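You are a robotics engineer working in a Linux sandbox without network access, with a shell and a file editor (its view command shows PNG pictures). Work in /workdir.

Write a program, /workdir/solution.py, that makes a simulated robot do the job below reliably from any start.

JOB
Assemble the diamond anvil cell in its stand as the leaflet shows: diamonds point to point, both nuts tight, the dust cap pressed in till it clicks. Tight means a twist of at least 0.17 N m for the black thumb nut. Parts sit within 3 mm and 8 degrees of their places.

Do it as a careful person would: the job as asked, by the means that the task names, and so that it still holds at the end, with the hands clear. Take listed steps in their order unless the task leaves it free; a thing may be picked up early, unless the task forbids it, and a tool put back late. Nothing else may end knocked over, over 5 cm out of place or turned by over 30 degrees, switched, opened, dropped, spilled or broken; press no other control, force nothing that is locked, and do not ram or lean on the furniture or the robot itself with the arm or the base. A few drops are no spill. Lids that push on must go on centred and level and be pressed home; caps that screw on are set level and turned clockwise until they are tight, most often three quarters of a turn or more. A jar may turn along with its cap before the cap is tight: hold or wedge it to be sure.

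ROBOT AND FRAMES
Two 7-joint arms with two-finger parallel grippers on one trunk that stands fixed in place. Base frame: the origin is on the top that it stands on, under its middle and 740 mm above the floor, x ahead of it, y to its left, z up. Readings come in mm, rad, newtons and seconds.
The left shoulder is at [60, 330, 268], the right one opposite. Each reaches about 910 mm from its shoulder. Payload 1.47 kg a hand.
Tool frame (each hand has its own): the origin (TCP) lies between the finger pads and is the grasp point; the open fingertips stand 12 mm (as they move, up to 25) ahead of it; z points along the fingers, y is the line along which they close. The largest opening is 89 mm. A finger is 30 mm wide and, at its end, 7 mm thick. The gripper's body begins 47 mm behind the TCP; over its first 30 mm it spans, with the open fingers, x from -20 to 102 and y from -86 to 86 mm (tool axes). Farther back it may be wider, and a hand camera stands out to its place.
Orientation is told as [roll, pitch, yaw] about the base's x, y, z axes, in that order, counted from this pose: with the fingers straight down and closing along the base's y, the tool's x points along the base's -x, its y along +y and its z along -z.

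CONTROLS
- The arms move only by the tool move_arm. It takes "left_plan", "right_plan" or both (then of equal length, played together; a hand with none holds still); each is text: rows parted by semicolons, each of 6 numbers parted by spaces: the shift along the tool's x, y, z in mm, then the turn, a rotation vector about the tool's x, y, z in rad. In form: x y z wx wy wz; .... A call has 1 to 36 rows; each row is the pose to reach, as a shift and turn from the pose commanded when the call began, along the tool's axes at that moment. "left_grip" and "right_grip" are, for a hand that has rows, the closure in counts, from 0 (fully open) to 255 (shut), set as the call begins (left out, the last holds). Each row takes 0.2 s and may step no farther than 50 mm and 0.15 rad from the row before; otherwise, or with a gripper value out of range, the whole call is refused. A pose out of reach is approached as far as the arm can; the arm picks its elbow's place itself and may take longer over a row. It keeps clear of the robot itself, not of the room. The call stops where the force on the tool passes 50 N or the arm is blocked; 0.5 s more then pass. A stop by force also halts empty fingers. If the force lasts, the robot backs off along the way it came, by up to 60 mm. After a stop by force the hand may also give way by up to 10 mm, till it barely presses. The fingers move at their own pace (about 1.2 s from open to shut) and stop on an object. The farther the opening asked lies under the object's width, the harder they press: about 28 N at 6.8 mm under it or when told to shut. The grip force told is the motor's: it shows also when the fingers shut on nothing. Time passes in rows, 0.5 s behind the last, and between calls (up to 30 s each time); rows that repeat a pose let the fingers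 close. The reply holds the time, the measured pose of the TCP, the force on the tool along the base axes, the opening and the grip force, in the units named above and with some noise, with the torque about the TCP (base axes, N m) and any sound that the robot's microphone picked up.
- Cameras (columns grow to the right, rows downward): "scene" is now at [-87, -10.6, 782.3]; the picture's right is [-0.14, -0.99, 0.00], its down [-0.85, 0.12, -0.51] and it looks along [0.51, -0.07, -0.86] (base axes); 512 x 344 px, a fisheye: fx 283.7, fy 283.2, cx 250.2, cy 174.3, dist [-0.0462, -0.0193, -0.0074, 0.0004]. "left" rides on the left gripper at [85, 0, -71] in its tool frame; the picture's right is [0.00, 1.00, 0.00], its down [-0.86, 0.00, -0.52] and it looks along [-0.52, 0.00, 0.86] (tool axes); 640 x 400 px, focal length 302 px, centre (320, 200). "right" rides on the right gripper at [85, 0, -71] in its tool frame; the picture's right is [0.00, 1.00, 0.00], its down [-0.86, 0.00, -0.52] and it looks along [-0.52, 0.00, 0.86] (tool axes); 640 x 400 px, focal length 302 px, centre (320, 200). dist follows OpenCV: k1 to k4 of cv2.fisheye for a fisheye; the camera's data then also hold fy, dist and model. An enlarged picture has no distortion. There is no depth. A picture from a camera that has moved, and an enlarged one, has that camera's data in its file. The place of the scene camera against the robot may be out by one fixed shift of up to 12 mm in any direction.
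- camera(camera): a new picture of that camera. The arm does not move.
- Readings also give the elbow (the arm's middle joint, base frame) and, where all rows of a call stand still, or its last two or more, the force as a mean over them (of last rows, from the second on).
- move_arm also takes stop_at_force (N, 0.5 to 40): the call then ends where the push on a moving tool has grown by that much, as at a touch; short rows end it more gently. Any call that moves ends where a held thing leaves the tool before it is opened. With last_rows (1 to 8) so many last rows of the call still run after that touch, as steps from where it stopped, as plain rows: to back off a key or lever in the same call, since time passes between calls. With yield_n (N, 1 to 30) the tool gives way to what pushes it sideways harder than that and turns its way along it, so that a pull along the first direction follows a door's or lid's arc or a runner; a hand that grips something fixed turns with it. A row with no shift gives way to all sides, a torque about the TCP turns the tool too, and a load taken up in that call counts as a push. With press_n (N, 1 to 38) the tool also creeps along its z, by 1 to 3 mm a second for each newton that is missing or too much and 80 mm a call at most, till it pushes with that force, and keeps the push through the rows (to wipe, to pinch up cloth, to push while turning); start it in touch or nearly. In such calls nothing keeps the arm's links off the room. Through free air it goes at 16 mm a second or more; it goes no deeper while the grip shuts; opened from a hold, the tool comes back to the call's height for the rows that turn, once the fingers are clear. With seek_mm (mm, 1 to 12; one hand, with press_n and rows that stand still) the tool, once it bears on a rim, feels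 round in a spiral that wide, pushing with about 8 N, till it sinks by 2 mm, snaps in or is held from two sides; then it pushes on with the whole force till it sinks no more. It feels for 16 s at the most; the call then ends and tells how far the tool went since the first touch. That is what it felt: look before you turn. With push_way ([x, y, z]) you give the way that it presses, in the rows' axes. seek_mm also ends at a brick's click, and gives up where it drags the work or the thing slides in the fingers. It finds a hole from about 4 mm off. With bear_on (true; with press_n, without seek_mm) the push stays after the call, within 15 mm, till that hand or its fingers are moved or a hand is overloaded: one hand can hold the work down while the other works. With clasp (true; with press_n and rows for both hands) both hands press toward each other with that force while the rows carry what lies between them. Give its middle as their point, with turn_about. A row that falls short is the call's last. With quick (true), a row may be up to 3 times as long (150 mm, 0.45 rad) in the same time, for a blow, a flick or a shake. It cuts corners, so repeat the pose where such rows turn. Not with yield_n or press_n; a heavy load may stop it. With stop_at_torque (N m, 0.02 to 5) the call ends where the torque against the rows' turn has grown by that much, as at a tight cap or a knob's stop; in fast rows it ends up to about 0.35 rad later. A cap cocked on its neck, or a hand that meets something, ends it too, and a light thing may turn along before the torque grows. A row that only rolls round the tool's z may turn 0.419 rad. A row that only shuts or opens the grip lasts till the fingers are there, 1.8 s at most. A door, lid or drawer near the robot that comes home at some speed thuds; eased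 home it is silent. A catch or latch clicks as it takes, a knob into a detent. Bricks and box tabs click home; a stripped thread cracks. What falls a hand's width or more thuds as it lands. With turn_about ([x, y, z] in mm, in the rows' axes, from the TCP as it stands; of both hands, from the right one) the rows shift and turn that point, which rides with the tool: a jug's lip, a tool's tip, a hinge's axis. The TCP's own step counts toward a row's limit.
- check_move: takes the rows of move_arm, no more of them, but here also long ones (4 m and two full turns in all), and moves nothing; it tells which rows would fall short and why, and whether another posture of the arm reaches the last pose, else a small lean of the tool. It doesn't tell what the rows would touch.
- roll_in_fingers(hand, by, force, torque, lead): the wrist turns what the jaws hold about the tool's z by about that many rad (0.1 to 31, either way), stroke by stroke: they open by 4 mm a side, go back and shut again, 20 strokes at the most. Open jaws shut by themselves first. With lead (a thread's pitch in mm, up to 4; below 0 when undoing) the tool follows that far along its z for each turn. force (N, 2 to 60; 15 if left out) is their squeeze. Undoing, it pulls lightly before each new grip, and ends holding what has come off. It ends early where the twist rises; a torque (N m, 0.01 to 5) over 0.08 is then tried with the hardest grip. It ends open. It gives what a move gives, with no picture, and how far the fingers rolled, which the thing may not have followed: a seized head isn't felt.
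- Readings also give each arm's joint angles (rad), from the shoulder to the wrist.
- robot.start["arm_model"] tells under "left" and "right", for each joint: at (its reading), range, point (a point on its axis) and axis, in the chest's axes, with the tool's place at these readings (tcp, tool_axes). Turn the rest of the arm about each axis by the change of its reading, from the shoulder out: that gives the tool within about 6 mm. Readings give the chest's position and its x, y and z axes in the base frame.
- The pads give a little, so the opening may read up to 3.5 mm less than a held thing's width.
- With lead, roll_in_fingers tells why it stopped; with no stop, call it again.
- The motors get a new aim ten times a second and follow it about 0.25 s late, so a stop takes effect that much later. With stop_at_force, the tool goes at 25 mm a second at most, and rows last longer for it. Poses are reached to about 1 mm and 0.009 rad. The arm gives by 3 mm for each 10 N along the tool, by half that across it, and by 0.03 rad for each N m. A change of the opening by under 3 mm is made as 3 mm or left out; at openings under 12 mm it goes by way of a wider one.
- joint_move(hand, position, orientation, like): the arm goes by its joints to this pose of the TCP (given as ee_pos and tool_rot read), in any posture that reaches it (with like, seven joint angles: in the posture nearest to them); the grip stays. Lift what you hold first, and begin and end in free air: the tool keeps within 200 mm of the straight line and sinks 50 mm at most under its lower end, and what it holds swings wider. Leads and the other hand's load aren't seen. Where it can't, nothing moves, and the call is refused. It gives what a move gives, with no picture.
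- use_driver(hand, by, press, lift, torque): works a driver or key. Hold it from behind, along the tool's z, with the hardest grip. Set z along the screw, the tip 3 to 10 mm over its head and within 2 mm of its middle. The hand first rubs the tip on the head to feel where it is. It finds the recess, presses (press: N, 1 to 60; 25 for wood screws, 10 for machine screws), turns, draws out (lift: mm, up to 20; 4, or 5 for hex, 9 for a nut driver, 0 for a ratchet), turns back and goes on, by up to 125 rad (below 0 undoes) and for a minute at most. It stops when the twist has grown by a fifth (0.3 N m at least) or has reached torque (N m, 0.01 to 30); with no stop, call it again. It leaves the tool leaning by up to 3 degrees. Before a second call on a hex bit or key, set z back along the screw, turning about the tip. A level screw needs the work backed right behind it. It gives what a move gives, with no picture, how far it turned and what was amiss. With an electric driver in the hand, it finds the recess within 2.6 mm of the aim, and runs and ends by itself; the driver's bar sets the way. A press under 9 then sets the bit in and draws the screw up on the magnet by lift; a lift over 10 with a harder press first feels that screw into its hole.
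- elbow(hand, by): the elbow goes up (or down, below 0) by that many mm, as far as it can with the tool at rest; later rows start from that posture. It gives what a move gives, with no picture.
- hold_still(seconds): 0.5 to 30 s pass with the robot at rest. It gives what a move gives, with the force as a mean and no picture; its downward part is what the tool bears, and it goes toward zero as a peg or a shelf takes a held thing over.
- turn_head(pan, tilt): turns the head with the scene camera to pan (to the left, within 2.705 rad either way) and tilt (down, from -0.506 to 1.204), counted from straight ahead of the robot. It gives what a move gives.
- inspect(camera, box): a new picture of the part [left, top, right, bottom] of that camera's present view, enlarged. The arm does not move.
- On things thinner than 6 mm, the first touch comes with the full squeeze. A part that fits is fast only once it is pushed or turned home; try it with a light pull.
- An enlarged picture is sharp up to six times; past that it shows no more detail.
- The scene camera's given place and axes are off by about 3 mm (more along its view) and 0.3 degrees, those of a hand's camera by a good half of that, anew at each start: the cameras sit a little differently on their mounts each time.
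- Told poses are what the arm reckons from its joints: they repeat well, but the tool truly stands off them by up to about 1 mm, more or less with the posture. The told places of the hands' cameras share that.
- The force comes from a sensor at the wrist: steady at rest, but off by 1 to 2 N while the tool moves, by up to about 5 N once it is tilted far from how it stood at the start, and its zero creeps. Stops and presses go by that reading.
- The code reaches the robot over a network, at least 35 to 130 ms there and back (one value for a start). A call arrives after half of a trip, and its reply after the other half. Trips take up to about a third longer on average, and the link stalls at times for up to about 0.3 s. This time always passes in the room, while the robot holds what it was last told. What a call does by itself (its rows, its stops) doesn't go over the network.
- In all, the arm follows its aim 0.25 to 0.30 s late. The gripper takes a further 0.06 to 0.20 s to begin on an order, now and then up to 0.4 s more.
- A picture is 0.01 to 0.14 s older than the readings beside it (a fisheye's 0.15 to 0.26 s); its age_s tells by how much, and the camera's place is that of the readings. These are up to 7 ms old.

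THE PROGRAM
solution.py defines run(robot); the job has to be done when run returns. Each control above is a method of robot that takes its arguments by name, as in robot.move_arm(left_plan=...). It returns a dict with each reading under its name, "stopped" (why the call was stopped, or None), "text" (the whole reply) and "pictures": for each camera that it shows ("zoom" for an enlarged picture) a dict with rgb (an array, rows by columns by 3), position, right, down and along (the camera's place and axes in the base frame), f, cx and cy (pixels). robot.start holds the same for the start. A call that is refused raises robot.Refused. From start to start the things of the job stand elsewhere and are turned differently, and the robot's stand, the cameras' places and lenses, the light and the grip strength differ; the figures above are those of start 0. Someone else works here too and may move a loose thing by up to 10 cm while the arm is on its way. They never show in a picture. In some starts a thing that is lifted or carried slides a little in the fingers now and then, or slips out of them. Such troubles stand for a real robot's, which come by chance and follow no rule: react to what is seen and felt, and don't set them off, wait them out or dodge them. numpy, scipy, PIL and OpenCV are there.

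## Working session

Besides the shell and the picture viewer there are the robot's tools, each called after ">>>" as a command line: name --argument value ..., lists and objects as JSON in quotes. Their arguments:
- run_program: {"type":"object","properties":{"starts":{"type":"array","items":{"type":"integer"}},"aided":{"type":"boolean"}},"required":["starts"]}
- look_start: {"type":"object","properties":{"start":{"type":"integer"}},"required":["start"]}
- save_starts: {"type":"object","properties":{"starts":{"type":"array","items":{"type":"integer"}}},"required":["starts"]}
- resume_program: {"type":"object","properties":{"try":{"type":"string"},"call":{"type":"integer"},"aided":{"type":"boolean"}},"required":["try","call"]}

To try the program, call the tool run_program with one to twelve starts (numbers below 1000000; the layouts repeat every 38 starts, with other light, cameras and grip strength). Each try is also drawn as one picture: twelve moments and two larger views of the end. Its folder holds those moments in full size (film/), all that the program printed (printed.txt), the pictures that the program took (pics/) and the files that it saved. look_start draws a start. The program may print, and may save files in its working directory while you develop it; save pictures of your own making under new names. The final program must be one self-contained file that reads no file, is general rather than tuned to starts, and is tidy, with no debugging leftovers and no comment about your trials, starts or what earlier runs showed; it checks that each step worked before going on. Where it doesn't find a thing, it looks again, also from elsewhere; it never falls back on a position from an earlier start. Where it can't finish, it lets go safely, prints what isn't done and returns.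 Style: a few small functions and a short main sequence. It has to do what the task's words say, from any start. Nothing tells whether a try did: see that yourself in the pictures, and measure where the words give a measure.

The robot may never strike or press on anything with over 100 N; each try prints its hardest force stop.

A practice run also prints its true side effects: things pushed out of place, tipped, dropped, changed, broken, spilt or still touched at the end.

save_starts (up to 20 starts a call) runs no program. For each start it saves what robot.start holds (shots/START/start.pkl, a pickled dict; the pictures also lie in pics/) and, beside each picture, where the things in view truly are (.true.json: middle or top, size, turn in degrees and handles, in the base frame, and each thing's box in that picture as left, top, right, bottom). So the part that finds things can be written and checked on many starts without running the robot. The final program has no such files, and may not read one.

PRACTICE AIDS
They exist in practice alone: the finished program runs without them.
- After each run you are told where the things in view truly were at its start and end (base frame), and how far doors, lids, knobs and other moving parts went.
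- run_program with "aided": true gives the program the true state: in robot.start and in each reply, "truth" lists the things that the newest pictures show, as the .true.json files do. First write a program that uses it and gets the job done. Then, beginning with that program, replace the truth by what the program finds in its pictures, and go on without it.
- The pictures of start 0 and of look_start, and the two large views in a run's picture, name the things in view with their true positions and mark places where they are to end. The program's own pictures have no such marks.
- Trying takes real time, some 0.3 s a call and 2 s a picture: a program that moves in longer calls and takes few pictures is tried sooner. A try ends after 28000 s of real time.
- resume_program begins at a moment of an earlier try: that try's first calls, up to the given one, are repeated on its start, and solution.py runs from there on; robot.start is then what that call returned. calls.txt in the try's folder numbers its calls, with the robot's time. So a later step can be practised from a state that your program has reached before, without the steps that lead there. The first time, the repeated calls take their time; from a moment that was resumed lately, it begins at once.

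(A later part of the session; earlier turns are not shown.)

>>> run_program --starts '[2,5,6,7,8,16]' --aided true

```text
start 2: the program ran to its end; ended at 3374 s after 1850 calls; force stops 1, the hardest at 50 N; side effects: none; picture: runs/028_start2/film.png
truly, at the start (base frame, mm): blue loading stand middle [203.0, -51.0, 13.0], turned 19.0 degrees; brass rocker middle [150.0, -150.0, 11.0], turned 9.0 degrees; studded platen middle [275.0, 156.0, 46.0], turned -88.0 degrees; drilled platen middle [177.0, 176.0, 12.0], turned 41.0 degrees; copper gasket ring middle [156.0, -210.0, 15.0], turned 3.0 degrees; guide pin middle [317.0, -193.0, 38.0], turned 84.0 degrees; blue spring stack middle [363.0, -294.0, 5.0], turned 154.0 degrees; guide pin middle [312.0, -241.0, 38.0], turned 84.0 degrees; black thumb nut middle [349.0, -369.0, 8.0], turned -84.0 degrees; black thumb nut middle [281.0, -338.0, 16.0], turned 98.0 degrees; sponge middle [433.0, -604.0, 126.0]; anvil cell leaflet middle [520.0, -81.0, 133.0], turned -89.0 degrees; lint-free cloth middle [241.0, -583.0, 111.0], its own corners [[329.0, -656.0, 111.0], [314.0, -499.0, 112.0], [157.0, -512.0, 113.0], [172.0, -668.0, 111.0]], 100% lying open; sponge middle [543.0, -614.0, 126.0]; platen board middle [293.0, 118.0, 4.0], turned -94.0 degrees; anvil board middle [246.0, -259.0, 11.0], turned -96.0 degrees
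truly, at the end (base frame, mm): blue loading stand middle [203.0, -51.0, 13.0], turned 19.0 degrees; brass rocker middle [204.0, -51.0, 33.0], turned -3.0 degrees; studded platen middle [204.0, -51.0, 57.0], turned -161.0 degrees; drilled platen middle [204.0, -51.0, 71.0], turned 20.0 degrees; diamond anvil middle [204.0, -51.0, 60.0], turned -80.0 degrees; guide pin middle [214.0, -30.0, 52.0], turned -55.0 degrees; blue spring stack middle [172.0, -62.0, 82.0], turned -150.0 degrees; guide pin middle [139.0, -146.0, 4.0], turned -84.0 degrees; blue spring stack middle [236.0, -40.0, 82.0], turned 166.0 degrees; black thumb nut middle [349.0, -369.0, 8.0], turned -84.0 degrees; black thumb nut middle [281.0, -338.0, 16.0], turned 98.0 degrees; red dust cap middle [76.0, -255.0, 9.0], turned -105.0 degrees; lint-free cloth middle [241.0, -583.0, 111.0], its own corners [[329.0, -656.0, 111.0], [314.0, -499.0, 112.0], [157.0, -512.0, 113.0], [172.0, -668.0, 111.0]], 100% lying open; sponge middle [433.0, -604.0, 126.0]; blue lab t-shirt middle [493.0, 333.0, 48.0], its own corners (two of the hem, then the upper outer ends) [[495.0, 428.0, 8.0], [511.0, 321.0, 6.0], [372.0, 426.0, 16.0], [560.0, 396.0, 5.0]], the middle of its top edge [450.0, 226.0, 8.0], 12% lying open; laundry basket middle [470.0, 327.0, 45.0], turned 174.0 degrees

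start 5: the program ran to its end; ended at 3594 s after 2024 calls; force stops 0; side effects: none; picture: runs/028_start5/film.png
truly, at the start (base frame, mm): blue loading stand middle [326.0, -126.0, 13.0], turned -130.0 degrees; brass rocker middle [256.0, -280.0, 14.0], turned -95.0 degrees; diamond anvil middle [294.0, -257.0, 16.0], turned 87.0 degrees; studded platen middle [366.0, 75.0, 46.0], turned -166.0 degrees; drilled platen middle [220.0, 55.0, 14.0], turned 27.0 degrees; copper gasket ring middle [300.0, -343.0, 15.0], turned -32.0 degrees; guide pin middle [350.0, -260.0, 38.0], turned 87.0 degrees; blue spring stack middle [389.0, -316.0, 9.0], turned 92.0 degrees; guide pin middle [347.0, -308.0, 38.0], turned 87.0 degrees; blue spring stack middle [294.0, -410.0, 13.0], turned -106.0 degrees; black thumb nut middle [386.0, -409.0, 9.0], turned 130.0 degrees; black thumb nut middle [400.0, -360.0, 12.0], turned 90.0 degrees; anvil cell leaflet middle [541.0, -136.0, 133.0], turned -92.0 degrees; platen board middle [301.0, 60.0, 4.0], turned -94.0 degrees; sponge middle [483.0, -665.0, 126.0]; lint-free cloth middle [290.0, -652.0, 111.0], its own corners [[381.0, -722.0, 111.0], [359.0, -566.0, 112.0], [203.0, -585.0, 113.0], [225.0, -741.0, 111.0]], 100% lying open
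truly, at the end (base frame, mm): blue loading stand middle [324.0, -127.0, 13.0], turned -128.0 degrees; brass rocker middle [324.0, -125.0, 33.0], turned 157.0 degrees; diamond anvil middle [352.0, -260.0, 30.0], turned -96.0 degrees; studded platen middle [324.0, -126.0, 57.0], turned 52.0 degrees; drilled platen middle [220.0, 55.0, 14.0], turned 27.0 degrees; copper gasket ring middle [323.0, -126.0, 52.0], turned -47.0 degrees; guide pin middle [275.0, -205.0, 14.0], turned 105.0 degrees; blue spring stack middle [389.0, -316.0, 8.0], turned 91.0 degrees; guide pin middle [321.0, -103.0, 52.0], turned 107.0 degrees; blue spring stack middle [294.0, -410.0, 13.0], turned -106.0 degrees; black thumb nut middle [386.0, -409.0, 9.0], turned 131.0 degrees; black thumb nut middle [400.0, -360.0, 12.0], turned 90.0 degrees; red dust cap middle [134.0, -384.0, 9.0], turned 34.0 degrees; lint-free cloth middle [290.0, -652.0, 111.0], its own corners [[381.0, -722.0, 111.0], [359.0, -566.0, 112.0], [203.0, -585.0, 113.0], [225.0, -741.0, 111.0]], 100% lying open; blue lab t-shirt middle [503.0, 274.0, 48.0], its own corners (two of the hem, then the upper outer ends) [[500.0, 368.0, 8.0], [521.0, 262.0, 6.0], [378.0, 361.0, 16.0], [567.0, 339.0, 5.0]], the middle of its top edge [464.0, 165.0, 8.0], 12% lying open; sponge middle [483.0, -665.0, 126.0]

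start 6: the program ran to its end; ended at 2919 s after 1541 calls; force stops 0; side effects: none; picture: runs/028_start6/film.png
truly, at the start (base frame, mm): blue loading stand middle [275.0, -48.0, 13.0], turned 38.0 degrees; brass rocker middle [287.0, -170.0, 14.0], turned -31.0 degrees; studded platen middle [346.0, 142.0, 46.0], turned 100.0 degrees; drilled platen middle [270.0, 152.0, 14.0], turned 117.0 degrees; diamond anvil middle [357.0, -237.0, 18.0], turned 97.0 degrees; copper gasket ring middle [269.0, -278.0, 15.0], turned -126.0 degrees; guide pin middle [406.0, -182.0, 38.0], turned 97.0 degrees; blue spring stack middle [464.0, -264.0, 7.0], turned -68.0 degrees; guide pin middle [412.0, -230.0, 38.0], turned 97.0 degrees; blue spring stack middle [396.0, -136.0, 5.0], turned 78.0 degrees; black thumb nut middle [381.0, -342.0, 16.0], turned 34.0 degrees; black thumb nut middle [457.0, -340.0, 16.0], turned 178.0 degrees; lint-free cloth middle [387.0, -574.0, 111.0], its own corners [[486.0, -633.0, 111.0], [447.0, -481.0, 112.0], [294.0, -517.0, 113.0], [333.0, -669.0, 111.0]], 100% lying open; sponge middle [581.0, -566.0, 126.0]; anvil cell leaflet middle [615.0, -30.0, 133.0], turned -86.0 degrees; anvil board middle [352.0, -262.0, 11.0], turned -83.0 degrees
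truly, at the end (base frame, mm): blue loading stand middle [275.0, -49.0, 13.0], turned 38.0 degrees; brass rocker middle [275.0, -50.0, 33.0], turned 101.0 degrees; studded platen middle [275.0, -49.0, 57.0], turned 38.0 degrees; drilled platen middle [408.0, 11.0, 6.0], turned -135.0 degrees; diamond anvil middle [275.0, -49.0, 61.0], turned 103.0 degrees; copper gasket ring middle [275.0, -49.0, 52.0], turned 22.0 degrees; guide pin middle [278.0, -27.0, 52.0], turned -127.0 degrees; guide pin middle [272.0, -72.0, 52.0], turned 113.0 degrees; black thumb nut middle [381.0, -342.0, 16.0], turned 34.0 degrees; black thumb nut middle [457.0, -340.0, 16.0], turned 178.0 degrees; red dust cap middle [280.0, -336.0, 17.0], turned 177.0 degrees; lint-free cloth middle [387.0, -574.0, 111.0], its own corners [[486.0, -633.0, 111.0], [447.0, -481.0, 112.0], [294.0, -517.0, 113.0], [333.0, -669.0, 111.0]], 100% lying open; blue lab t-shirt middle [497.0, 369.0, 48.0], its own corners (two of the hem, then the upper outer ends) [[484.0, 463.0, 8.0], [517.0, 360.0, 6.0], [364.0, 442.0, 16.0], [553.0, 442.0, 5.0]], the middle of its top edge [471.0, 257.0, 8.0], 12% lying open; laundry basket middle [475.0, 360.0, 45.0], turned -177.0 degrees; sponge middle [581.0, -566.0, 126.0]; platen board middle [289.0, 133.0, 4.0], turned -80.0 degrees

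start 7: the program ran to its end; ended at 2785 s after 1613 calls; force stops 0; side effects: none; picture: runs/028_start7/film.png
truly, at the start (base frame, mm): blue loading stand middle [335.0, -44.0, 13.0], turned -16.0 degrees; brass rocker middle [233.0, -223.0, 14.0], turned -2.0 degrees; studded platen middle [381.0, 83.0, 46.0], turned 166.0 degrees; drilled platen middle [272.0, 159.0, 14.0], turned -147.0 degrees; copper gasket ring middle [229.0, -164.0, 13.0], turned 45.0 degrees; guide pin middle [398.0, -181.0, 38.0], turned 88.0 degrees; blue spring stack middle [409.0, -158.0, 13.0], turned 175.0 degrees; guide pin middle [396.0, -229.0, 38.0], turned 88.0 degrees; black thumb nut middle [368.0, -301.0, 16.0], turned -14.0 degrees; black thumb nut middle [439.0, -330.0, 9.0], turned -65.0 degrees; sponge middle [542.0, -583.0, 126.0]; anvil cell leaflet middle [567.0, -61.0, 133.0], turned -95.0 degrees; lint-free cloth middle [348.0, -575.0, 111.0], its own corners [[441.0, -642.0, 111.0], [415.0, -487.0, 112.0], [260.0, -510.0, 113.0], [286.0, -665.0, 111.0]], 100% lying open; anvil board middle [331.0, -251.0, 11.0], turned -92.0 degrees; sponge middle [652.0, -586.0, 126.0]; platen board middle [326.0, 147.0, 4.0], turned -92.0 degrees
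truly, at the end (base frame, mm): blue loading stand middle [335.0, -44.0, 13.0], turned -16.0 degrees; studded platen middle [336.0, -45.0, 57.0], turned 164.0 degrees; drilled platen middle [336.0, -45.0, 71.0], turned 164.0 degrees; diamond anvil middle [336.0, -45.0, 60.0], turned 91.0 degrees; guide pin middle [410.0, -100.0, 4.0], turned 127.0 degrees; blue spring stack middle [304.0, -35.0, 82.0], turned 169.0 degrees; guide pin middle [356.0, -34.0, 52.0], turned 179.0 degrees; blue spring stack middle [369.0, -54.0, 82.0], turned -77.0 degrees; black thumb nut middle [368.0, -301.0, 16.0], turned -14.0 degrees; black thumb nut middle [439.0, -330.0, 9.0], turned -65.0 degrees; red dust cap middle [336.0, -45.0, 82.0], turned 115.0 degrees; lint-free cloth middle [348.0, -575.0, 111.0], its own corners [[441.0, -642.0, 111.0], [415.0, -487.0, 112.0], [260.0, -510.0, 113.0], [286.0, -665.0, 111.0]], 100% lying open; sponge middle [542.0, -583.0, 126.0]; blue lab t-shirt middle [537.0, 356.0, 48.0], its own corners (two of the hem, then the upper outer ends) [[532.0, 450.0, 8.0], [556.0, 345.0, 6.0], [410.0, 440.0, 16.0], [599.0, 424.0, 5.0]], the middle of its top edge [501.0, 246.0, 8.0], 12% lying open; laundry basket middle [514.0, 349.0, 45.0], turned 178.0 degrees; platen board middle [326.0, 147.0, 4.0], turned -92.0 degrees

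start 8: the program ran to its end; ended at 1423 s after 806 calls; force stops 0; side effects: none; picture: runs/028_start8/film.png
truly, at the start (base frame, mm): blue loading stand middle [307.0, -45.0, 13.0], turned -176.0 degrees; diamond anvil middle [287.0, -167.0, 8.0], turned 173.0 degrees; studded platen middle [366.0, 147.0, 46.0], turned 147.0 degrees; drilled platen middle [212.0, 129.0, 14.0], turned -150.0 degrees; copper gasket ring middle [188.0, -213.0, 15.0], turned 64.0 degrees; guide pin middle [339.0, -212.0, 38.0], turned 84.0 degrees; blue spring stack middle [366.0, -388.0, 7.0], turned -115.0 degrees; guide pin middle [335.0, -260.0, 38.0], turned 84.0 degrees; blue spring stack middle [319.0, -171.0, 5.0], turned -161.0 degrees; black thumb nut middle [351.0, -296.0, 16.0], turned 82.0 degrees; black thumb nut middle [325.0, -355.0, 16.0], turned 84.0 degrees; sponge middle [455.0, -622.0, 126.0]; sponge middle [565.0, -633.0, 126.0]; lint-free cloth middle [263.0, -601.0, 111.0], its own corners [[351.0, -674.0, 111.0], [336.0, -518.0, 112.0], [179.0, -530.0, 113.0], [194.0, -687.0, 111.0]], 100% lying open; anvil cell leaflet middle [537.0, -116.0, 133.0], turned -88.0 degrees; platen board middle [307.0, 111.0, 4.0], turned -96.0 degrees
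truly, at the end (base frame, mm): blue loading stand middle [307.0, -46.0, 13.0], turned -177.0 degrees; studded platen middle [307.0, -46.0, 57.0], turned -177.0 degrees; drilled platen middle [212.0, 129.0, 14.0], turned -150.0 degrees; diamond anvil middle [371.0, -136.0, 8.0], turned 132.0 degrees; copper gasket ring middle [188.0, -213.0, 15.0], turned 64.0 degrees; blue spring stack middle [366.0, -388.0, 7.0], turned -115.0 degrees; black thumb nut middle [351.0, -296.0, 16.0], turned 82.0 degrees; black thumb nut middle [325.0, -355.0, 16.0], turned 84.0 degrees; red dust cap middle [189.0, -390.0, 9.0], turned 174.0 degrees; anvil board middle [269.0, -277.0, 11.0], turned -96.0 degrees; anvil cell leaflet middle [537.0, -116.0, 133.0], turned -88.0 degrees; lint-free cloth middle [263.0, -601.0, 111.0], its own corners [[351.0, -674.0, 111.0], [336.0, -518.0, 112.0], [179.0, -530.0, 113.0], [194.0, -687.0, 111.0]], 100% lying open; sponge middle [455.0, -622.0, 126.0]; platen board middle [307.0, 111.0, 4.0], turned -96.0 degrees; sponge middle [565.0, -633.0, 126.0]; lint-free cloth middle [243.0, -800.0, 111.0], its own corners [[322.0, -883.0, 114.0], [326.0, -726.0, 111.0], [169.0, -719.0, 112.0], [165.0, -877.0, 111.0]], 100% lying open

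start 16: the program ran to its end; ended at 1964 s after 1106 calls; force stops 0; side effects: none; picture: runs/028_start16/film.png
truly, at the start (base frame, mm): blue loading stand middle [339.0, -50.0, 13.0], turned -68.0 degrees; brass rocker middle [202.0, -261.0, 14.0], turned 57.0 degrees; studded platen middle [354.0, 164.0, 46.0], turned -126.0 degrees; drilled platen middle [222.0, 173.0, 14.0], turned 66.0 degrees; copper gasket ring middle [203.0, -178.0, 15.0], turned -104.0 degrees; guide pin middle [357.0, -186.0, 38.0], turned 86.0 degrees; blue spring stack middle [341.0, -321.0, 13.0], turned -50.0 degrees; guide pin middle [354.0, -234.0, 38.0], turned 86.0 degrees; black thumb nut middle [387.0, -232.0, 16.0], turned -9.0 degrees; black thumb nut middle [375.0, -373.0, 8.0], turned -109.0 degrees; anvil cell leaflet middle [562.0, -42.0, 133.0], turned -85.0 degrees; sponge middle [487.0, -592.0, 126.0]; lint-free cloth middle [294.0, -579.0, 111.0], its own corners [[385.0, -648.0, 111.0], [364.0, -492.0, 112.0], [208.0, -511.0, 113.0], [229.0, -667.0, 111.0]], 100% lying open; sponge middle [597.0, -599.0, 126.0]; platen board middle [295.0, 139.0, 4.0], turned -101.0 degrees; blue lab t-shirt middle [514.0, 346.0, 48.0], its own corners (two of the hem, then the upper outer ends) [[512.0, 440.0, 8.0], [532.0, 334.0, 6.0], [389.0, 434.0, 16.0], [578.0, 411.0, 5.0]], the middle of its top edge [474.0, 237.0, 8.0], 12% lying open
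truly, at the end (base frame, mm):
```

```bash
cd /workdir && cat sm lg cx; ./sm 028 | cut -c1-200 | head -150
```

```text
#!/bin/bash
# summary of a batch: steps tried, troubles
for d in /workdir/runs/$1_start*; do echo "$(basename $d): $(grep '^== step' $d/log.txt | awk '{print $3}' | uniq -c | awk '{printf "%s ", $1}') | $(grep -c 'Not done' $d/log.txt) undone | $(tail -1 $d/log.txt | cut -c1-60)"; done
#!/bin/bash
sed -n "/$2/,\$p" /workdir/runs/$1/log.txt | sed -E "s/move_arm //; s/stop_at_force/sf/; s/ +/ /g; s/; the commanded[^']*//; s/,? ?'(hardest press|stops so far)[^}]*//; s/\{\}//g; s/(right|left) hand would fall short: [^(]*//; s/'stopped': //; s/the (right|left) tool went since the first touch/went/" | awk '/^ no:/{n++; if(n>1) next} !/^ no:/{if(n>1) print " (" n " no)"; n=0} {print}' | cut -c1-${W:-170}
#!/bin/bash
# cx RUN pattern before after : context of first match
W=${W:-215} /workdir/lg $1 . | grep -m1 -B${3:-5} -A${4:-3} -E "$2" | sed -E 's/\(1 is at the shoulder\)//; s/(right|left) hand out of reach, approached as far as the arm can/OOR/'; echo ----
028_start16: 3 3 18 1  | 8 undone | end t 1963.7 real 2099 cpu 319
028_start2: 4 4 13 5 3 3 3 3 6 9 1  | 1 undone | end t 3373.6 real 3797 cpu 592
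028_start5: 4 6 16 6 5 9 1  | 5 undone | end t 3594.5 real 4045 cpu 840
028_start6: 3 4 14 3 4 3 8 1  | 4 undone | end t 2918.5 real 4316 cpu 342
028_start7: 6 4 13 5 3 3 4 4 4 3 1  | 0 undone | end t 2785.0 real 3055 cpu 427
028_start8: 3 5 3 3 5 1  | 7 undone | end t 1422.9 real 1668 cpu 268
```

```bash
cd /workdir && for s in 16 2; do echo "=== $s"; grep -E '^== step|^!!|DROP|FAILED' runs/028_start$s/log.txt | sed -E 's/ real.*//; s/== step//' | cut -c1-130 | awk '/^ [0-9]+ /{printf "[%s %s c%s] ", $1,$2,$4; next}{print}' ; done
```

```text
=== 16
[0 STUDDED c126]   DROP at [327.3   3.6  67.3]
!! studded platen: the left arm dropped
[0 STUDDED c168] [0 STUDDED c188] [1 PIN c194]   DROP at [315.1 -79.8 134.5]
!! guide pin: the right arm dropped
[1 PIN c260] [1 PIN c280] [2 PIN c286] !! guide pin: it is not in sight
[2 PIN c321] !! guide pin: the fingers met something on the way down
[2 PIN c381] !! guide pin: it is not in sight
[2 PIN c439] !! guide pin: it is not in sight
[2 PIN c491] !! guide pin: it is not in sight
[2 PIN c544] !! guide pin: it is not in sight
[2 PIN c595] !! guide pin: it is not in sight
[2 PIN c650] !! guide pin: it is not in sight
[2 PIN c703] !! guide pin: it is not in sight
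FAILED PIN
[2 ROCKER c751] [2 ROCKER c770]   DROP at [ 345.5 -100.   140.7]
!! brass rocker: the right arm dropped
[2 ROCKER c845] !! brass rocker: there is no room for the hand
[2 ROCKER c906] !! brass rocker: it is not in sight
[2 ROCKER c931] !! brass rocker: it is not in sight
[2 ROCKER c986] !! brass rocker: it is not in sight
[2 ROCKER c1011] !! brass rocker: there is no room for the hand
[2 ROCKER c1073] !! brass rocker: it is not in sight
[2 ROCKER c1099] !! brass rocker: there is no room for the hand
FAILED ROCKER
 withdraw ROCKER call 1105 t 1957.9
!! Not done: place brass rocker
!! Not done: place diamond anvil
!! Not done: place copper gasket
!! Not done: place diamond anvil
!! Not done: place drilled platen
!! Not done: place spring stack
!! Not done: place spring stack
!! Not done: place dust cap
=== 2
!! studded platen: the right arm fell short
!! studded platen: the right arm fell short
[0 STUDDED c158]   DROP at [185.5 -64.6  67.5]
!! studded platen: the left arm dropped
[0 STUDDED c193] !! studded platen: it is not in sight
[0 STUDDED c227] [0 STUDDED c247] [1 PIN c253]   DROP at [262.1 -59.6 166.3]
!! guide pin: the right arm dropped
[1 PIN c301] !! guide pin: the fingers did not close on it
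[1 PIN c340] [1 PIN c361] [2 PIN c367]   DROP at [274.3 -98.5 111.3]
!! guide pin: the right arm dropped
[2 PIN c434] !! guide pin: it is not in sight
[2 PIN c461] !! guide pin: the fingers did not close on it
[2 PIN c524] !! guide pin: it is not in sight
[2 PIN c552] !! guide pin: the fingers did not close on it
[2 PIN c614] !! guide pin: it is not in sight
[2 PIN c641] !! guide pin: the fingers did not close on it
[2 PIN c684] [2 PIN c712] !! guide pin: it is not in sight
FAILED PIN
[2 ROCKER c742]   DROP at [ 198.3 -159.9  102.5]
!! brass rocker: the right arm dropped
[2 ROCKER c795] [2 ROCKER c812] [2 ROCKER c832] [3 ANVIL c838]   DROP at [205.3 -86.7 134.8]
!! diamond anvil: the right arm dropped
[3 ANVIL c879] [3 ANVIL c897] [3 ANVIL c918] [3 ANVIL c942] [4 GASKET c948]   DROP at [ 260.  -120.1   74.6]
!! copper gasket: the right arm dropped
[4 GASKET c991] [4 GASKET c1012] [5 ANVIL c1018]   DROP at [262.3 -85.2  93.6]
!! diamond anvil: the right arm dropped
[5 ANVIL c1085] [5 ANVIL c1106] [6 DRILLED c1112]   DROP at [260.   -7.3 138.4]
!! drilled platen: the left arm dropped
[6 DRILLED c1153] [6 DRILLED c1173] [7 SPRING c1179]   DROP at [ 354.7 -266.4   65.8]
!! spring stack: the right arm dropped
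[7 SPRING c1222] [7 SPRING c1242] [8 SPRING c1248] !! spring stack: it is stuck
[8 SPRING c1314] !! spring stack: it is not in sight
[8 SPRING c1341]   DROP at [ 392.7 -320.4  110.8]
!! spring stack: the right arm dropped
[8 SPRING c1383] [8 SPRING c1403] [8 SPRING c1427] [9 CAP c1433] !! dust cap: there is no room for the hand
[9 CAP c1478] !! dust cap: there is no room for the hand
[9 CAP c1551] !! dust cap: it is not in sight
[9 CAP c1576] !! dust cap: the left arm fell short
[9 CAP c1653] !! dust cap: it is not in sight
[9 CAP c1680] !! dust cap: there is no room for the hand
[9 CAP c1752] !! dust cap: it is not in sight
[9 CAP c1778] !! dust cap: there is no room for the hand
[9 CAP c1849] !! dust cap: it is not in sight
FAILED CAP
 withdraw CAP call 1849 t 3367.2
!! Not done: place dust cap
```

```bash
cd /workdir && W=230 ./lg 028_start2 '== step 1 PIN call 253' | head -90
```

```text
== step 1 PIN call 253 t 469.2 real 566 cpu 83
 examine k26 [ 317.2 -193.4 38.5] -> PIN [ 317. -193.3 38.4] t0 h0 err [ 0. -0.3 0.4] true t0 | PIN:75/0.87 PIN:75/0.87
 take_hold right cost -0.4 [ 317. -193.3 81.6] lean [-0. 0.] yaw -151 hold phi 0 at [ 0. 0. 43.2] w8 direct True 1s
 #262 {'sf': 5} [316.9, -193.4, 81.2] F [-0.3, 0.5, 0.1] w 13.6 
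 #264 {'sf': 40} [317.2, -193.2, 106.4] F [-0.1, 0.3, -0.5] w 8.1 
 insert right cost -0.2 [213.2 -30.6 95. ] lean [0.1 0. ] yaw -176 0s
 DROP at [262.1 -59.6 166.3]
!! guide pin: the right arm dropped
look round k27
 examine k28 [213.5 -31. 56. ] -> None | PIN:19/0.43x PIN:-30/0.16x
 examine k29 [216 -78 25] -> None | PIN:26/0.69x PIN:25/0.46x
 examine k30 [196 -26 25] -> PIN [189.7 -26.9 29.6] t85 h-163 err [-75.3 44.1 -19.4] true t0 | PIN:42/0.54 PIN:38/0.51x
== step 1 PIN call 301 t 546.5 real 646 cpu 89
 examine k31 [189.7 -26.9 29.6] -> PIN [189.1 -27.1 29.5] t85 h-163 err [-75.9 43.9 -19.5] true t0 | PIN:41/0.52 PIN:41/0.53
 take_hold right cost 28.4 [187.5 -21.6 51. ] lean [-14.4 -4.3] yaw -73 hold phi 90 at [ 0. -0. 22.2] w60 direct False 3s
 #310 {'sf': 5} [187.8, -21.8, 51.2] F [-0.7, 0.4, 0.0] w 66.3 
!! guide pin: the fingers did not close on it
look round k32
 examine k33 [213.7 -31. 56. ] -> None | PIN:28/0.47x PIN:-38/0.08x
 examine k34 [264 -68 25] -> PIN [264.6 -70.6 49.4] t0 h-0 err [-0.4 0.4 0.4] true t0 | PIN:23/0.46x PIN:96/0.86
== step 1 PIN call 340 t 618.8 real 715 cpu 96
 examine k35 [264.6 -70.6 49.4] -> PIN [264.8 -70.6 49. ] t0 h1 err [-0.2 0.4 0. ] true t0 | PIN:96/0.88 PIN:96/0.87
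 take_hold right cost -0.3 [264.8 -70.6 92.2] lean [-0. -0.] yaw -74 hold phi 0 at [ 0. 0. 43.2] w8 direct True 1s
 #349 {'sf': 5} [264.8, -70.7, 91.9] F [0.0, 0.3, 0.0] w 13.9 
 #351 {'sf': 40} [264.6, -69.9, 117.2] F [-0.3, 0.7, -0.7] w 8.1 
 insert right cost -0.2 [213.5 -31. 94.9] lean [-0. -0.] yaw -176 0s
 in hand k36 [-0.2 0.1 -0.1] [ 0. 0.1 -0. ] err [-0.3 0.4 0.4] true t0 PIN:40/0.86
 stand k37 [-0.6 0.1 -0. ] -0.01
 insert right cost 1.3 [213.2 -30.8 94.8] lean [-0.1 0.1] yaw -176 0s
 #359 {'sf': 4} [213.1, -30.5, 95.0] F [-0.2, 0.4, 0.2] w 8.1 {'touch'}
== step 1 PIN call 361 t 652.7 real 754 cpu 98
 examine k38 [213. -30.7 52.1] -> PIN [212.9 -31.1 52.2] t0 h-0 err [-0.1 -0.1 0.2] true t0 | PIN:80/0.87 PIN:80/0.87
== step 2 PIN call 367 t 659.4 real 760 cpu 99
 examine k39 [ 312.4 -240.9 38.2] -> PIN [ 312.3 -241.2 38. ] t0 h0 err [ 0.3 -0.2 0. ] true t0 | PIN:81/0.91 PIN:81/0.91
 take_hold right cost -0.4 [ 312.3 -241.2 81.2] lean [-0. 0.] yaw -160 hold phi 0 at [ 0. 0. 43.2] w8 direct True 1s
 #376 {'sf': 5} [312.4, -241.4, 81.5] F [-0.1, 0.7, -0.2] w 13.6 
 #378 {'sf': 40} [312.6, -241.0, 106.2] F [-0.1, 0.5, -0.7] w 8.1 
 insert right cost -0.1 [192.6 -73. 95.3] lean [-0.3 0.2] yaw 170 0s
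 DROP at [274.3 -98.5 111.3]
!! guide pin: the right arm dropped
look round k40
 examine k41 [193.4 -72.6 56. ] -> None | PIN:19/0.43x PIN:-13/0.26x
 examine k42 [ 286 -116 7] -> None | PIN:54/0.59x PIN:-2/0.34x
 examine k43 [216 -78 25] -> None | PIN:15/0.52x PIN:5/0.37x
 examine k44 [194 -26 25] -> None | PIN:26/0.47x PIN:63/0.94
 examine k45 [ 317.9 -193.4 12. ] -> None | PIN:13/0.57x PIN:-8/0.29x
 examine k46 [ 313.1 -241.2 12. ] -> None | PIN:11/0.55x PIN:-10/0.27x
== step 2 PIN call 434 t 768.5 real 856 cpu 107
!! guide pin: it is not in sight
look round k47
 examine k48 [193.3 -73. 56. ] -> None | PIN:28/0.46x PIN:-24/0.18x
 examine k49 [210 124 15] -> PIN [203.3 134.9 10.1] t84 h-90 err [ -9.7 165.9 -41.9] true t0 | PIN:61/0.63 PIN:49/0.56
== step 2 PIN call 461 t 816.6 real 897 cpu 110
 examine k50 [203.3 134.9 10.1] -> PIN [203.2 135.1 9.7] t83 h-90 err [ -9.8 166.1 -42.3] true t0 | PIN:40/0.52x PIN:57/0.62
 take_hold left cost 15.1 [203.2 110.5 39.1] lean [23.4 -0. ] yaw -90 hold phi 60 at [10.9 0. 36.7] w8 direct True 2s
 #470 {'sf': 5} [202.7, 110.3, 39.1] F [-0.2, 0.1, 0.1] w 13.9 
!! guide pin: the fingers did not close on it
look round k51
 examine k52 [193.4 -72.6 56. ] -> None | PIN:37/0.51x PIN:-20/0.21x
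 examine k53 [ 286 -116 7] -> None | PIN:11/0.40x PIN:13/0.40x
 examine k54 [216 -80 25] -> None | PIN:26/0.63x PIN:21/0.44x
 examine k55 [194 -26 25] -> None | PIN:28/0.66x PIN:7/0.38x
 examine k56 [ 317.9 -193.4 12. ] -> None | PIN:10/0.57x PIN:-16/0.22x
 examine k57 [ 313.1 -241.2 12. ] -> None | PIN:14/0.55x PIN:-12/0.27x
== step 2 PIN call 524 t 917.5 real 990 cpu 120
!! guide pin: it is not in sight
look round k58
 examine k59 [193.5 -73.4 56. ] -> None | PIN:36/0.51x PIN:-21/0.20x
 examine k60 [210 118 15] -> PIN [201.1 103.1 9.3] t95 h89 err [-11.9 134.1 -42.7] true t0 | PIN:40/0.53 PIN:28/0.50x
== step 2 PIN call 552 t 962.1 real 1032 cpu 123
 examine k61 [201.1 103.1 9.3] -> PIN [200.9 103.2 9.5] t94 h88 err [-12.1 134.2 -42.5] true t0 | PIN:31/0.50x PIN:37/0.52
 take_hold left cost 29.2 [206.9 103. 31.7] lean [0. 0.] yaw 178 hold phi 90 at [-6. -0. 22.2] w60 direct False 3s
 #561 {'sf': 5} [206.5, 103.4, 31.7] F [-0.5, 0.1, 0.0] w 66.7 
!! guide pin: the fingers did not close on it
look round k62
 examine k63 [193.4 -73.1 56. ] -> None | PIN:28/0.47x PIN:-19/0.22x
 examine k64 [ 286 -116 7] -> None | PIN:23/0.45x PIN:33/0.50x
 examine k65 [196 -26 25] -> None | PIN:42/0.54 PIN:57/0.76
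 examine k66 [216 -82 25] -> None | PIN:25/0.81x PIN:16/0.42x
 examine k67 [ 317.9 -193.4 12. ] -> None | PIN:9/0.52x PIN:-12/0.26x
 examine k68 [ 313.1 -241.2 12. ] -> None | PIN:17/0.66x PIN:-8/0.28x
== step 2 PIN call 614 t 1062.0 real 1132 cpu 132
!! guide pin: it is not in sight
look round k69
 examine k70 [193.4 -72.9 56. ] -> None | PIN:31/0.47x PIN:-23/0.19x
 examine k71 [210 122 15] -> PIN [202.6 128.9 25.1] t90 h-94 | PIN:51/0.57 PIN:55/0.58
== step 2 PIN call 641 t 1108.8 real 1175 cpu 135
 examine k72 [202.6 128.9 25.1] -> PIN [203.2 129. 25.2] t93 h-95 | PIN:21/0.47x PIN:43/0.53
 take_hold left cost 6.2 [205.7 97.7 45.1] lean [46.3 7.5] yaw -102 hold phi 45 at [ 7.3 0. 36.5] w8 direct True 5s
 #654 {'sf': 5} [205.7, 97.5, 44.8] F [-0.6, 0.4, 0.0] w 13.6 
```

```bash
cd /workdir && cat src/b_solid.py src/d_vision.py; cat kv.py dev.py
```

```text
# ---------------------------------------------------------------- shapes

ALONG = (np.arange(8) + 0.5) / 8


def line(a, b, piece=12):
    """A straight edge as pieces of eight points each."""
    n = int(np.ceil(norm(np.subtract(b, a)) / piece - 0.25)) or 1
    return np.add(a, ((np.arange(n)[:, None] + ALONG) / n)[..., None] * np.subtract(b, a))


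def circle(x, y, z, r):
    n = 16 if r > 6.2 else 8
    a = (np.arange(n)[:, None] + ALONG) * 2 * PI / n
    return np.stack([x + r * np.cos(a), y + r * np.sin(a), z + 0 * a], -1)


def rectangle(x, y, z, dx, dy):
    c = [(x - dx, y - dy, z), (x + dx, y - dy, z), (x + dx, y + dy, z), (x - dx, y + dy, z)]
    return np.concatenate([line(c[i - 1], c[i]) for i in range(4)])


class Solid:
    """Turned pieces (x, y, outline of r and z), blocks (x, y, half x, half y, foot, top) and marks on them."""

    def __init__(self, turned=(), blocks=(), marks=()):
        self.turned = [(x, y, np.array(o, float)) for x, y, o in turned]
        self.blocks = list(blocks)
        edges = list(marks) + [circle(x, y, z, r) for x, y, o in self.turned for r, z in o if r > 0]
        edges += [rectangle(x, y, top, dx, dy) for x, y, dx, dy, _, top in blocks]
        self.creases = np.concatenate(edges)
        self.pieces = [np.concatenate([circle(x, y, z, r)[:, 0] for r, z in o]) for x, y, o in self.turned]
        self.pieces += [np.array([(x + s * dx, y + t * dy, z) for s, t in CORNERS for z in ends])
                        for x, y, dx, dy, *ends in blocks]
        self.face = self.blocks[0][5] if blocks else 0
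        self.sections = [self.section(o) for _, _, o in self.turned]

    @staticmethod
    def section(outline):
        """The filled outline on a grid of 0.1 mm, a little shrunk, and the height of its first row."""
        foot = outline[:, 1].min() - 0.5
        cells = np.round((outline - (0, foot)) * 10).astype(np.int32)
        grid = cv2.fillPoly(np.zeros(cells.max(0)[::-1] + 5, np.uint8), [cells], 1)
        return cv2.erode(grid, np.ones((5, 5), np.uint8)) > 0, foot

    def contains(self, p):
        hit = np.zeros(p.shape[:-1], bool)
        for (x, y, _), (grid, foot) in zip(self.turned, self.sections):
            r = np.minimum(np.hypot(p[..., 0] - x, p[..., 1] - y) * 10 + 0.5, grid.shape[1] - 1)
            hit |= grid[np.clip((p[..., 2] - foot) * 10 + 0.5, 0, len(grid) - 1).astype(int), r.astype(int)]
        for x, y, dx, dy, foot, top in self.blocks:
            hit |= (abs(p - (x, y, (foot + top) / 2)) < (dx - 0.15, dy - 0.15, (top - foot) / 2 - 0.15)).all(-1)
        return hit

    def hides(self, points, eye, depths=np.geomspace(0.4, 30, 16)):
        return self.contains(points[:, None] + depths[:, None] * unit(eye - points)[:, None]).any(1)

    def edges(self, eye):
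        """The pieces of edge that show from a point of view."""
        edges = [self.creases]
        for x, y, outline in self.turned:
            for (r, top), (r2, foot) in zip(outline, outline[1:]):
                if r == r2 and top - foot > 3:
                    half = np.arccos(min(1, r / max(apart(eye, (x, y)), 1e-6)))
                    for a in heading(eye - (x, y, 0)) + np.array([half, -half]):
                        at = (x + r * np.cos(a), y + r * np.sin(a))
                        edges.append(line((*at, foot), (*at, top), 6))
        edges = np.concatenate(edges)
        return edges[~self.hides(edges[:, [1, 6]].reshape(-1, 3), eye).reshape(-1, 2).any(1)]



class Thing:
    """A solid at a pose."""

    def __init__(self, solid, T):
        self.solid, self.pose = solid, T

    @property
    def at(self):
        return self.pose[:3, 3]

    def pieces(self, grown=0):
        return [apply(self.pose, p + grown * unit(p - p.mean(0))) for p in self.solid.pieces]

    def points(self, grown=0):
        return np.concatenate(self.pieces(grown))

# ---------------------------------------------------------------- seeing

class View:
    """A picture from an arm's camera, with the things that stand in its way."""

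    def __init__(self, picture, arm):
        self.rgb, self.arm = picture["rgb"].astype(np.float32), arm
        self.f, self.middle = picture["f"], np.array([picture["cx"], picture["cy"]]) - 0.5
        self.told = pose(picture["position"])
        self.told[:3, :3] = Rotation.from_matrix(np.transpose([picture[k] for k in ("right", "down", "along")])).as_matrix()
        self.blockers = []
        self.clear = np.pad(np.ones(np.subtract(self.rgb.shape[:2], 8), np.uint8), 4)

    @property
    def camera(self):
        return self.told @ self.arm.mount

    def project(self, points):
        p = apply(inv(self.camera), points)
        return self.middle + self.f * p[..., :2] / np.maximum(p[..., 2:], 1)

    def sample(self, pixels, image=None):
        flat = pixels.reshape(len(pixels), -1, 2).astype(np.float32)
        found = cv2.remap(self.rgb if image is None else image, flat, None, cv2.INTER_LINEAR,
                          borderMode=cv2.BORDER_REPLICATE)
        return found.reshape(*pixels.shape[:-1], *found.shape[2:])

    def outline(self, points):
        """The pixels that the hull of these points takes up."""
        hull = cv2.convexHull(self.project(points).clip(-3e4, 3e4).round().astype(np.int32))
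        return cv2.fillConvexPoly(np.zeros_like(self.clear), hull, 1) > 0

    def without(self, things, grown=3):
        """The same view with these things masked out."""
        view = copy.copy(self)
        for piece in [p for thing in things for p in thing.pieces(grown)]:
            view.clear = view.clear * ~self.outline(piece)
        return view

    def covers(self, points):
        pixels = self.project(points).clip(0, np.subtract(self.clear.shape[::-1], 1)).astype(int)
        return self.clear[pixels[..., 1], pixels[..., 0]] > 0

    def shows(self, points):
        """Which of these points lie in the picture, with nothing known in front of them."""
        seen = self.covers(points)
        for thing in self.blockers:
            back = inv(thing.pose)
            seen &= ~thing.solid.hides(apply(back, points), apply(back, self.camera[:3, 3]), np.r_[1:20:2, 20:100:5])
        return seen

    def edges(self, solid, T):
        """The solid's visible pieces of edge, in its own frame."""
        edges = solid.edges(apply(inv(T), self.camera[:3, 3]))
        return edges[self.shows(apply(T, edges[:, [0, 7]].reshape(-1, 3))).reshape(-1, 2).all(1)]

    def plan(self, centre, half, cell):
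        """The picture as it falls on a level grid, and which of the grid's points it covers."""
        points, blur = grid(centre, half, cell), 0.4 * cell * self.f / norm(self.camera[:3, 3] - centre)
        return self.sample(self.project(points), cv2.GaussianBlur(self.rgb, (0, 0), blur)), self.covers(points)

    def tints(self):
        """Redness, blueness and lightness of each pixel, against the table's colour."""
        r, g, b = np.moveaxis(np.log(cv2.GaussianBlur(self.rgb, (0, 0), 0.8) / self.arm.white + 0.08), -1, 0)
        return np.stack([r - g, b - g, (r + g + b) / 3], -1)


def edge_maps(image, seen):
    """How plainly an edge runs across each of eight directions at each pixel, below 0 where there is none."""
    image = cv2.GaussianBlur(np.log(image + 15), (0, 0), 0.7)
    down, across = np.gradient(image, axis=(0, 1))
    slopes = [norm(down * np.cos(a) + across * np.sin(a), axis=-1) for a in np.arange(8) * PI / 8]
    maps = [np.maximum(slopes[k] - slopes[k - 4], 0) for k in range(8)]
    return np.array([(m / (m + 0.06) - 0.25) * seen for m in maps], np.float32)


def search(solid, views, turns, centre, reach, rises, cell):
    """For each rotation the place near centre where the solid's edges match best, best first."""
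    n, middle = round(reach / cell), centre + solid.face * UP
    half = reach + 1.5 * norm(solid.creases, axis=-1).max() + 2 * max(np.abs(rises))
    maps = [edge_maps(*view.plan(middle, half, cell)) for view in views]
    size, found = maps[0].shape[1], []
    for turn in turns:
        T, total = moved_to(turn, centre), 0
        for view, m in zip(views, maps):
            eye = view.camera[:3, 3] - middle
            points = apply(T, solid.edges(apply(inv(T), eye + middle))[:, 1::2]) - middle
            flat = (eye + (points - eye) * eye[2] / (eye[2] - points[..., 2:]))[..., :2] / cell
            steady = abs(points[..., 2]) * reach < 2 * cell * eye[2]
            run = np.gradient(flat, axis=1)[steady]
            way = np.round(np.arctan2(run[:, 0], -run[:, 1]) * 8 / PI).astype(int) % 8
            slides = np.round(np.outer(rises, -eye[:2] / eye[2]) / cell).astype(int)
            k = n + np.abs(slides).max()
            at = np.clip(np.round(flat[steady]).astype(int) + size // 2 - k, 0, size - 2 * k - 1)
            windows = np.lib.stride_tricks.sliding_window_view(m, (2 * k + 1,) * 2, (1, 2))
            score = np.tensordot(norm(run, axis=1).astype(np.float32) * cell, windows[way, at[:, 0], at[:, 1]], 1)
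            total = total + np.array([score[a:a + 2 * n + 1, b:b + 2 * n + 1] for a, b in slides + k - n])
        z, x, y = np.unravel_index(total.argmax(), total.shape)
        found.append((total.max(), shifted(T, ((x - n) * cell, (y - n) * cell, rises[z]))))
    return [T for _, T in sorted(found, key=lambda f: -f[0])]


def match_edges(view, points, slack):
    """Look across each piece of edge for the real one: its normal, how far off it lies (px) and how plain it is."""
    pixels = view.project(points)
    scale = view.f / norm(points.mean((0, 1)) - view.camera[:3, 3])
    normals = unit(np.gradient(pixels, axis=1))[..., ::-1] * (1, -1)
    steps = np.arange(-np.ceil(5 * slack * scale) - 8, np.ceil(5 * slack * scale) + 9) / 2
    colours = view.sample(pixels[:, :, None] + steps[:, None] * normals[:, :, None]).mean(1)
    width = max(1.6, 0.5 * slack * scale)
    slope = norm(ndimage.gaussian_filter1d(colours, width, axis=1, order=1, mode="nearest"), axis=-1) * (width + 2)
    contrast = slope / (ndimage.gaussian_filter1d(colours.mean(-1), 2 * width, axis=1, mode="nearest") + 15)
    plain = (contrast ** 2 / (contrast ** 2 + 0.05 ** 2))[:, 1:-1]
    left, mid, right = slope[:, :-2], slope[:, 1:-1], slope[:, 2:]
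    offsets = steps[1:-1] + 0.25 * (right - left) / np.maximum(2 * mid - left - right, 1e-6)
    merit = (mid > left) & (mid >= right)
    merit = merit * plain * np.exp(-0.5 * (offsets / max(slack * scale, 0.9)) ** 2)
    best = merit.argmax(1)[:, None]
    merit, offsets = np.take_along_axis(merit, best, 1)[:, 0], np.take_along_axis(offsets, best, 1)[:, 0]
    return normals[:, 3:5].mean(1), np.where(merit > 0, offsets, 0), merit, norm(pixels[:, 7] - pixels[:, 0], axis=1) / scale


def nudged(T, step):
    """A pose shifted by step[:3] and turned about its own origin by step[3:], along the base's axes."""
    return moved_to(pose(turn=step[3:]) @ T, T[:3, 3] + step[:3])


def edge_equations(view, solid, T, slack):
    """Weighted linear equations for a nudge of the solid and of the camera, and the edges' merits and lengths."""
    points = apply(T, view.edges(solid, T))
    if len(points) < 3:
        return np.zeros((0, 13)), np.zeros(0), np.zeros(0)
    normals, offsets, merit, lengths = match_edges(view, points, slack)
    mid = points[:, 3:5].mean(1)
    p = apply(inv(view.camera), mid)
    own = view.f / p[:, 2:] * np.c_[normals, -(normals * p[:, :2]).sum(1) / p[:, 2]]
    pull = own @ view.camera[:3, :3].T
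    rows = np.c_[pull, np.cross(mid - T[:3, 3], pull), -own, -np.cross(p, own), offsets]
    return rows * (np.sqrt(merit) * p[:, 2] / view.f / max(slack, 0.1))[:, None], merit, lengths


Match = namedtuple("Match", "solid pose score share")
LOOSE, LEVEL = (5, 5, 5, 0.5, 0.5, 0.5), (20, 20, 0.005, 1e-5, 1e-5, 0.2)


def fit(solid, views, T, slack=0.8, free=LOOSE):
    """Draw a pose onto the pictures' edges, from about slack away; free is how far it may shift and turn."""
    moved, stiff = np.zeros(6), np.diag(1 / np.square(free))
    for s in [*np.geomspace(slack, 0.15, 7), 0.12, 0.12]:
        rows, merit, lengths = map(np.concatenate, zip(*[edge_equations(v, solid, T, s) for v in views]))
        step = np.linalg.solve(rows[:, :6].T @ rows[:, :6] + stiff, rows[:, :6].T @ rows[:, 12] - stiff @ moved)
        T, moved = nudged(T, step), moved + step
    return Match(solid, T, (merit - 0.35) @ lengths, merit @ lengths / max(lengths.sum(), 1))


def best(matches):
    return max(matches, key=lambda match: match.score, default=None)


def fit_mount(arm, views, T):
    """Work out where a camera truly sits on its hand, from views all round the stand. Gives the stand's pose."""
    arm.mount = pose()
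    moved, stiff = np.zeros(12), np.diag(1 / np.square([*LEVEL, 3, 3, 3, 0.005, 0.005, 0.005]))
    for slack in [*np.geomspace(3, 0.15, 14), 0.12, 0.12]:
        rows, merit, lengths = map(np.concatenate, zip(*[edge_equations(v, GUIDES, T, slack) for v in views]))
        step = np.linalg.solve(rows[:, :12].T @ rows[:, :12] + stiff, rows[:, :12].T @ rows[:, 12] - stiff @ moved)
        T, moved = nudged(T, step[:6]), moved + step
        arm.mount = pose(moved[6:9], moved[9:])
    if merit @ lengths < 0.6 * lengths.sum():
        raise Trouble("the pictures of the stand do not agree")
    return T


def find_level(solid, views, centre, reach, swing):
    """A large thing that stands on the table within reach of centre, turned by up to swing either way."""
    coarse = search(solid, views, map(spin, np.arange(-swing, swing, 0.03)), np.array([*centre, 0.0]), reach, [0], 4)
    finer = [search(solid, views, [T @ spin(a) for a in (-0.02, 0, 0.02)], T[:3, 3], 40, [0], 2.5)[0] for T in coarse[:3]]
    return best(fit(solid, views, T, 2.5, LEVEL) for T in finer)


def unlike(tints, colours):
    """Squared distance of tints from the nearest of some colours, in units of their usual spread."""
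    return np.min([(((tints - colour) / (0.1, 0.1, 0.3)) ** 2).sum(-1) for colour in colours], 0)


def blots(view, things, colours):
    """For each pixel, how surely it has one of these colours instead of that of the known thing or table there."""
    tints = view.tints()
    expected = np.zeros_like(tints)
    slabs = [p for thing in things for p in thing.pieces() if np.ptp(p[:, 0]) > 40]
    for piece in sorted(slabs, key=lambda p: p[:, 2].max()):
        inside = view.outline(piece) & (view.clear > 0)
        if inside.any():
            expected[inside] = np.median(tints[inside], 0)
    return np.clip(np.sqrt(unlike(tints, [expected])) - np.sqrt(unlike(tints, colours)), 0, 2) / 2


def texture(view):
    """For each pixel, how surely an edge runs through it."""
    slope = norm(np.gradient(view.tints(), axis=(0, 1)), axis=(0, 3))
    return slope ** 2 / (slope ** 2 + 0.04 ** 2)


def convincing(match, views):
    """Whether most of a part's edges were found, with its own colour between them."""
    colours, core = KINDS[match.solid].colours, Thing(match.solid, match.pose).points(-1.5)
    least = len(views) * KINDS[match.solid].score
    if core[:, 2].min() < -2 or match.score < least:
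        return False
    if not colours or match.share > 0.66 or match.score > 1.4 * least and match.share > 0.52:
        return match.share > 0.52
    return match.share > 0.45 and np.mean(np.concatenate([unlike(v.tints()[v.outline(core)], colours) for v in views]) < 8) > 0.5


def attitudes(solid):
    """The rotations in which a loose part may be found."""
    if solid in PLATENS:
        return [spin(a) for a in np.arange(0, PI, 0.06)]
    return leanings(np.linspace(0, PI / 2, 7) if solid in EITHER_WAY_UP else np.linspace(0, PI, 13), 0.26)


def sharpen(solid, views, T, lean, reach):
    """The best match close to a pose, leaning from it by up to so much."""
    turns = [turn @ T for turn in leanings(np.linspace(0, lean, 5), lean / 4)]
    found = search(solid, views, turns, T[:3, 3], reach, np.linspace(-reach, reach, 11), reach / 8)
    return best(fit(solid, views, T, reach / 6) for T in found[:4])


def find_part(solid, views, centre, reach):
    """The likeliest pose of a part within reach of a point."""
    if solid in (*PLATENS, PIN):
        return sharpen(solid, views, search(solid, views, attitudes(solid), centre, reach, range(-9, 10, 2), 1.5)[0], 0.32, 7)
    found = search(solid, views, attitudes(solid), centre, reach, range(-9, 10), 0.5)
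    rough = best(fit(solid, views, T, 0.6) for T in found[:6])
    end_for_end = along(rough.pose, sum(KINDS[solid].band)) @ FLIP
    return best([rough, *[sharpen(solid, views, T, 0.16, 2) for T in (rough.pose, end_for_end)]])
# usage: kv.py run n1 n2 ... : draws kept views with what was found
from dev import *
ims=[]
for n in sys.argv[2:]:
    d=K(sys.argv[1],int(n)); it=[]
    if d['tag']=='ex': it=[(t.solid,t.pose) for t in unpk([d['found']] if d['found'] else d['matches'][:1] if len(d['matches'])<3 else [])]
    if d['tag']=='held': it=[(globals()[d['solid']],d['hand']@d['after'])]
    for v in d['views']:
        im=draw(v,it,gamma=.6); ims.append(im if d['tag']=='over' else im[:,110:530])
mont(ims,'v/a.png',3 if d['tag']=='over' else 4,.85)
import glob,pickle,time,sys
from types import SimpleNamespace as NS
for _f in sorted(glob.glob('/workdir/src/[a-z]_*.py')): exec(compile(open(_f).read(),_f,'exec'))
from mont import mont
np.set_printoptions(precision=2,suppress=True,linewidth=160)
def draw(view,items=(),col=(0,255,0),gamma=.7,scale=1):
    im=(255*(view.rgb[:,:,::-1]/255)**gamma).astype('u1').copy()
    im=cv2.resize(im,None,fx=scale,fy=scale,interpolation=cv2.INTER_CUBIC)
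    for solid,T in items:
        E=view.edges(solid,T)
        if len(E):
          for p in view.project(apply(T,E))[:,1::2].reshape(-1,2):
            cv2.circle(im,tuple(np.round(((p+.5)*scale-.5)*16).astype(int)),10,col,-1,cv2.LINE_AA,4)
    return im
def load(f):
    d=pickle.load(open(f,'rb')); vs=[]
    for w in d['views']:
        v=View.__new__(View); cam=w.pop('camera'); v.__dict__.update(w); v.arm=NS(mount=inv(v.told)@cam,white=w.get('white')); v.rgb=cv2.imdecode(w['png'],1).astype(np.float32); v.blockers=unpk(w.get('blk',[])); vs.append(v)
        if 'clear' in w: v.clear=cv2.imdecode(w['clear'],0)
        else:
            v.clear=np.pad(np.ones(np.subtract(v.rgb.shape[:2], 8), np.uint8), 4)
            if 'over' in d['tag']:
                for s in SIDES: cv2.fillConvexPoly(v.clear,np.array([(320+s*a,b) for a,b in((122,248),(155,248),(290,400),(130,400),(105,320))],'i4'),0)
    d['views']=vs; d['file']=f
    return d
def loads(pattern): return [load(f) for f in sorted(glob.glob(pattern))]
def show(T): return '%s %s'%(T[:3,3],np.degrees(rotvec(T)))
def things(pattern='runs/015*'):
    M=pickle.load(open('mounts.pkl','rb')); out=[]
    for d in loads(pattern+'/k_*thing.pkl'):
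        if len(d['views'])<2: continue
        d['run']=d['file'].split('/')[1]; n=d['thing']['name']; d['kind']=n.split()[0 if 'platen' in n else -1]
        for v in d['views']: v.arm.mount=M[d['run'],d['hand']][0]
        out.append(d)
    return out
def overs():
    D=loads('runs/015*/k_*over*'); M=pickle.load(open('mounts.pkl','rb')); out={}; W={}
    for l,r in zip(D[::2],D[1::2]):
        run=l['file'].split('/')[1]
        for d in (l,r):
            W[run,d['tag'][5:]]=w=np.median([v.plan(np.array([200,-50,0.]),100,4)[0] for v in d['views']],(0,1,2))
            for v in d['views']: v.arm.mount=M[run,d['tag'][5:]][0]; v.arm.white=w
        out[run]=(l['views']+r['views'],r['truth'])
    return out,W

def unpk(l): return [Thing(globals()[n],T) for n,T in l]
def K(run,n): return load(glob.glob('/workdir/runs/%s/k_%03d_*'%(run,n))[0])
def nm(s): return [k for k,v in globals().items() if v is s and k.isupper() and len(k)>2][0]
def fake_arm(name):
    a=Arm.__new__(Arm); a.name=name; a.side=1 if name=='left' else -1; a.shoulder=np.array([60,330*a.side,268]); a.load=None; a.pose=a.aim=PARKED[name]; a.opening=88; a.winding=0; a.raise_elbow=lambda:0; a.go=lambda *x,**k:0; a.robot=NS(check_move=lambda **k:{'text':''}); return a
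def fake_bench(run,call):
    d=pickle.load(open('/workdir/runs/%s/state_%04d.pkl'%(run,call),'rb')); b=Bench.__new__(Bench)
    b.arms=[fake_arm('left'),fake_arm('right')]; b.unparked={b.arms[1]}; b.surveys=1; b.failed_grasps=[]; b.examined=[]; b.lost=False
    b.boards,b.scenery,b.loose,b.done,b.stand=unpk(d['boards']),unpk(d['scenery']),unpk(d['loose']),STEPS[:d['done']],d['stand']; b.step=STEPS[d['done']]; b.remap(); return b
def mk(at,lean,yaw): return pose(at,np.radians([*lean,0]))@spin(np.radians(yaw))@FLIP
def post_str(a,T):
    P=a.posture(T); return 'span %.0f bend %.2f wound %.2f strain %.1f'%(norm(P.wrist-a.shoulder),P.bend,wrap(lean_and_yaw(T)[1]-P.easy_yaw),a.strain(T))
```

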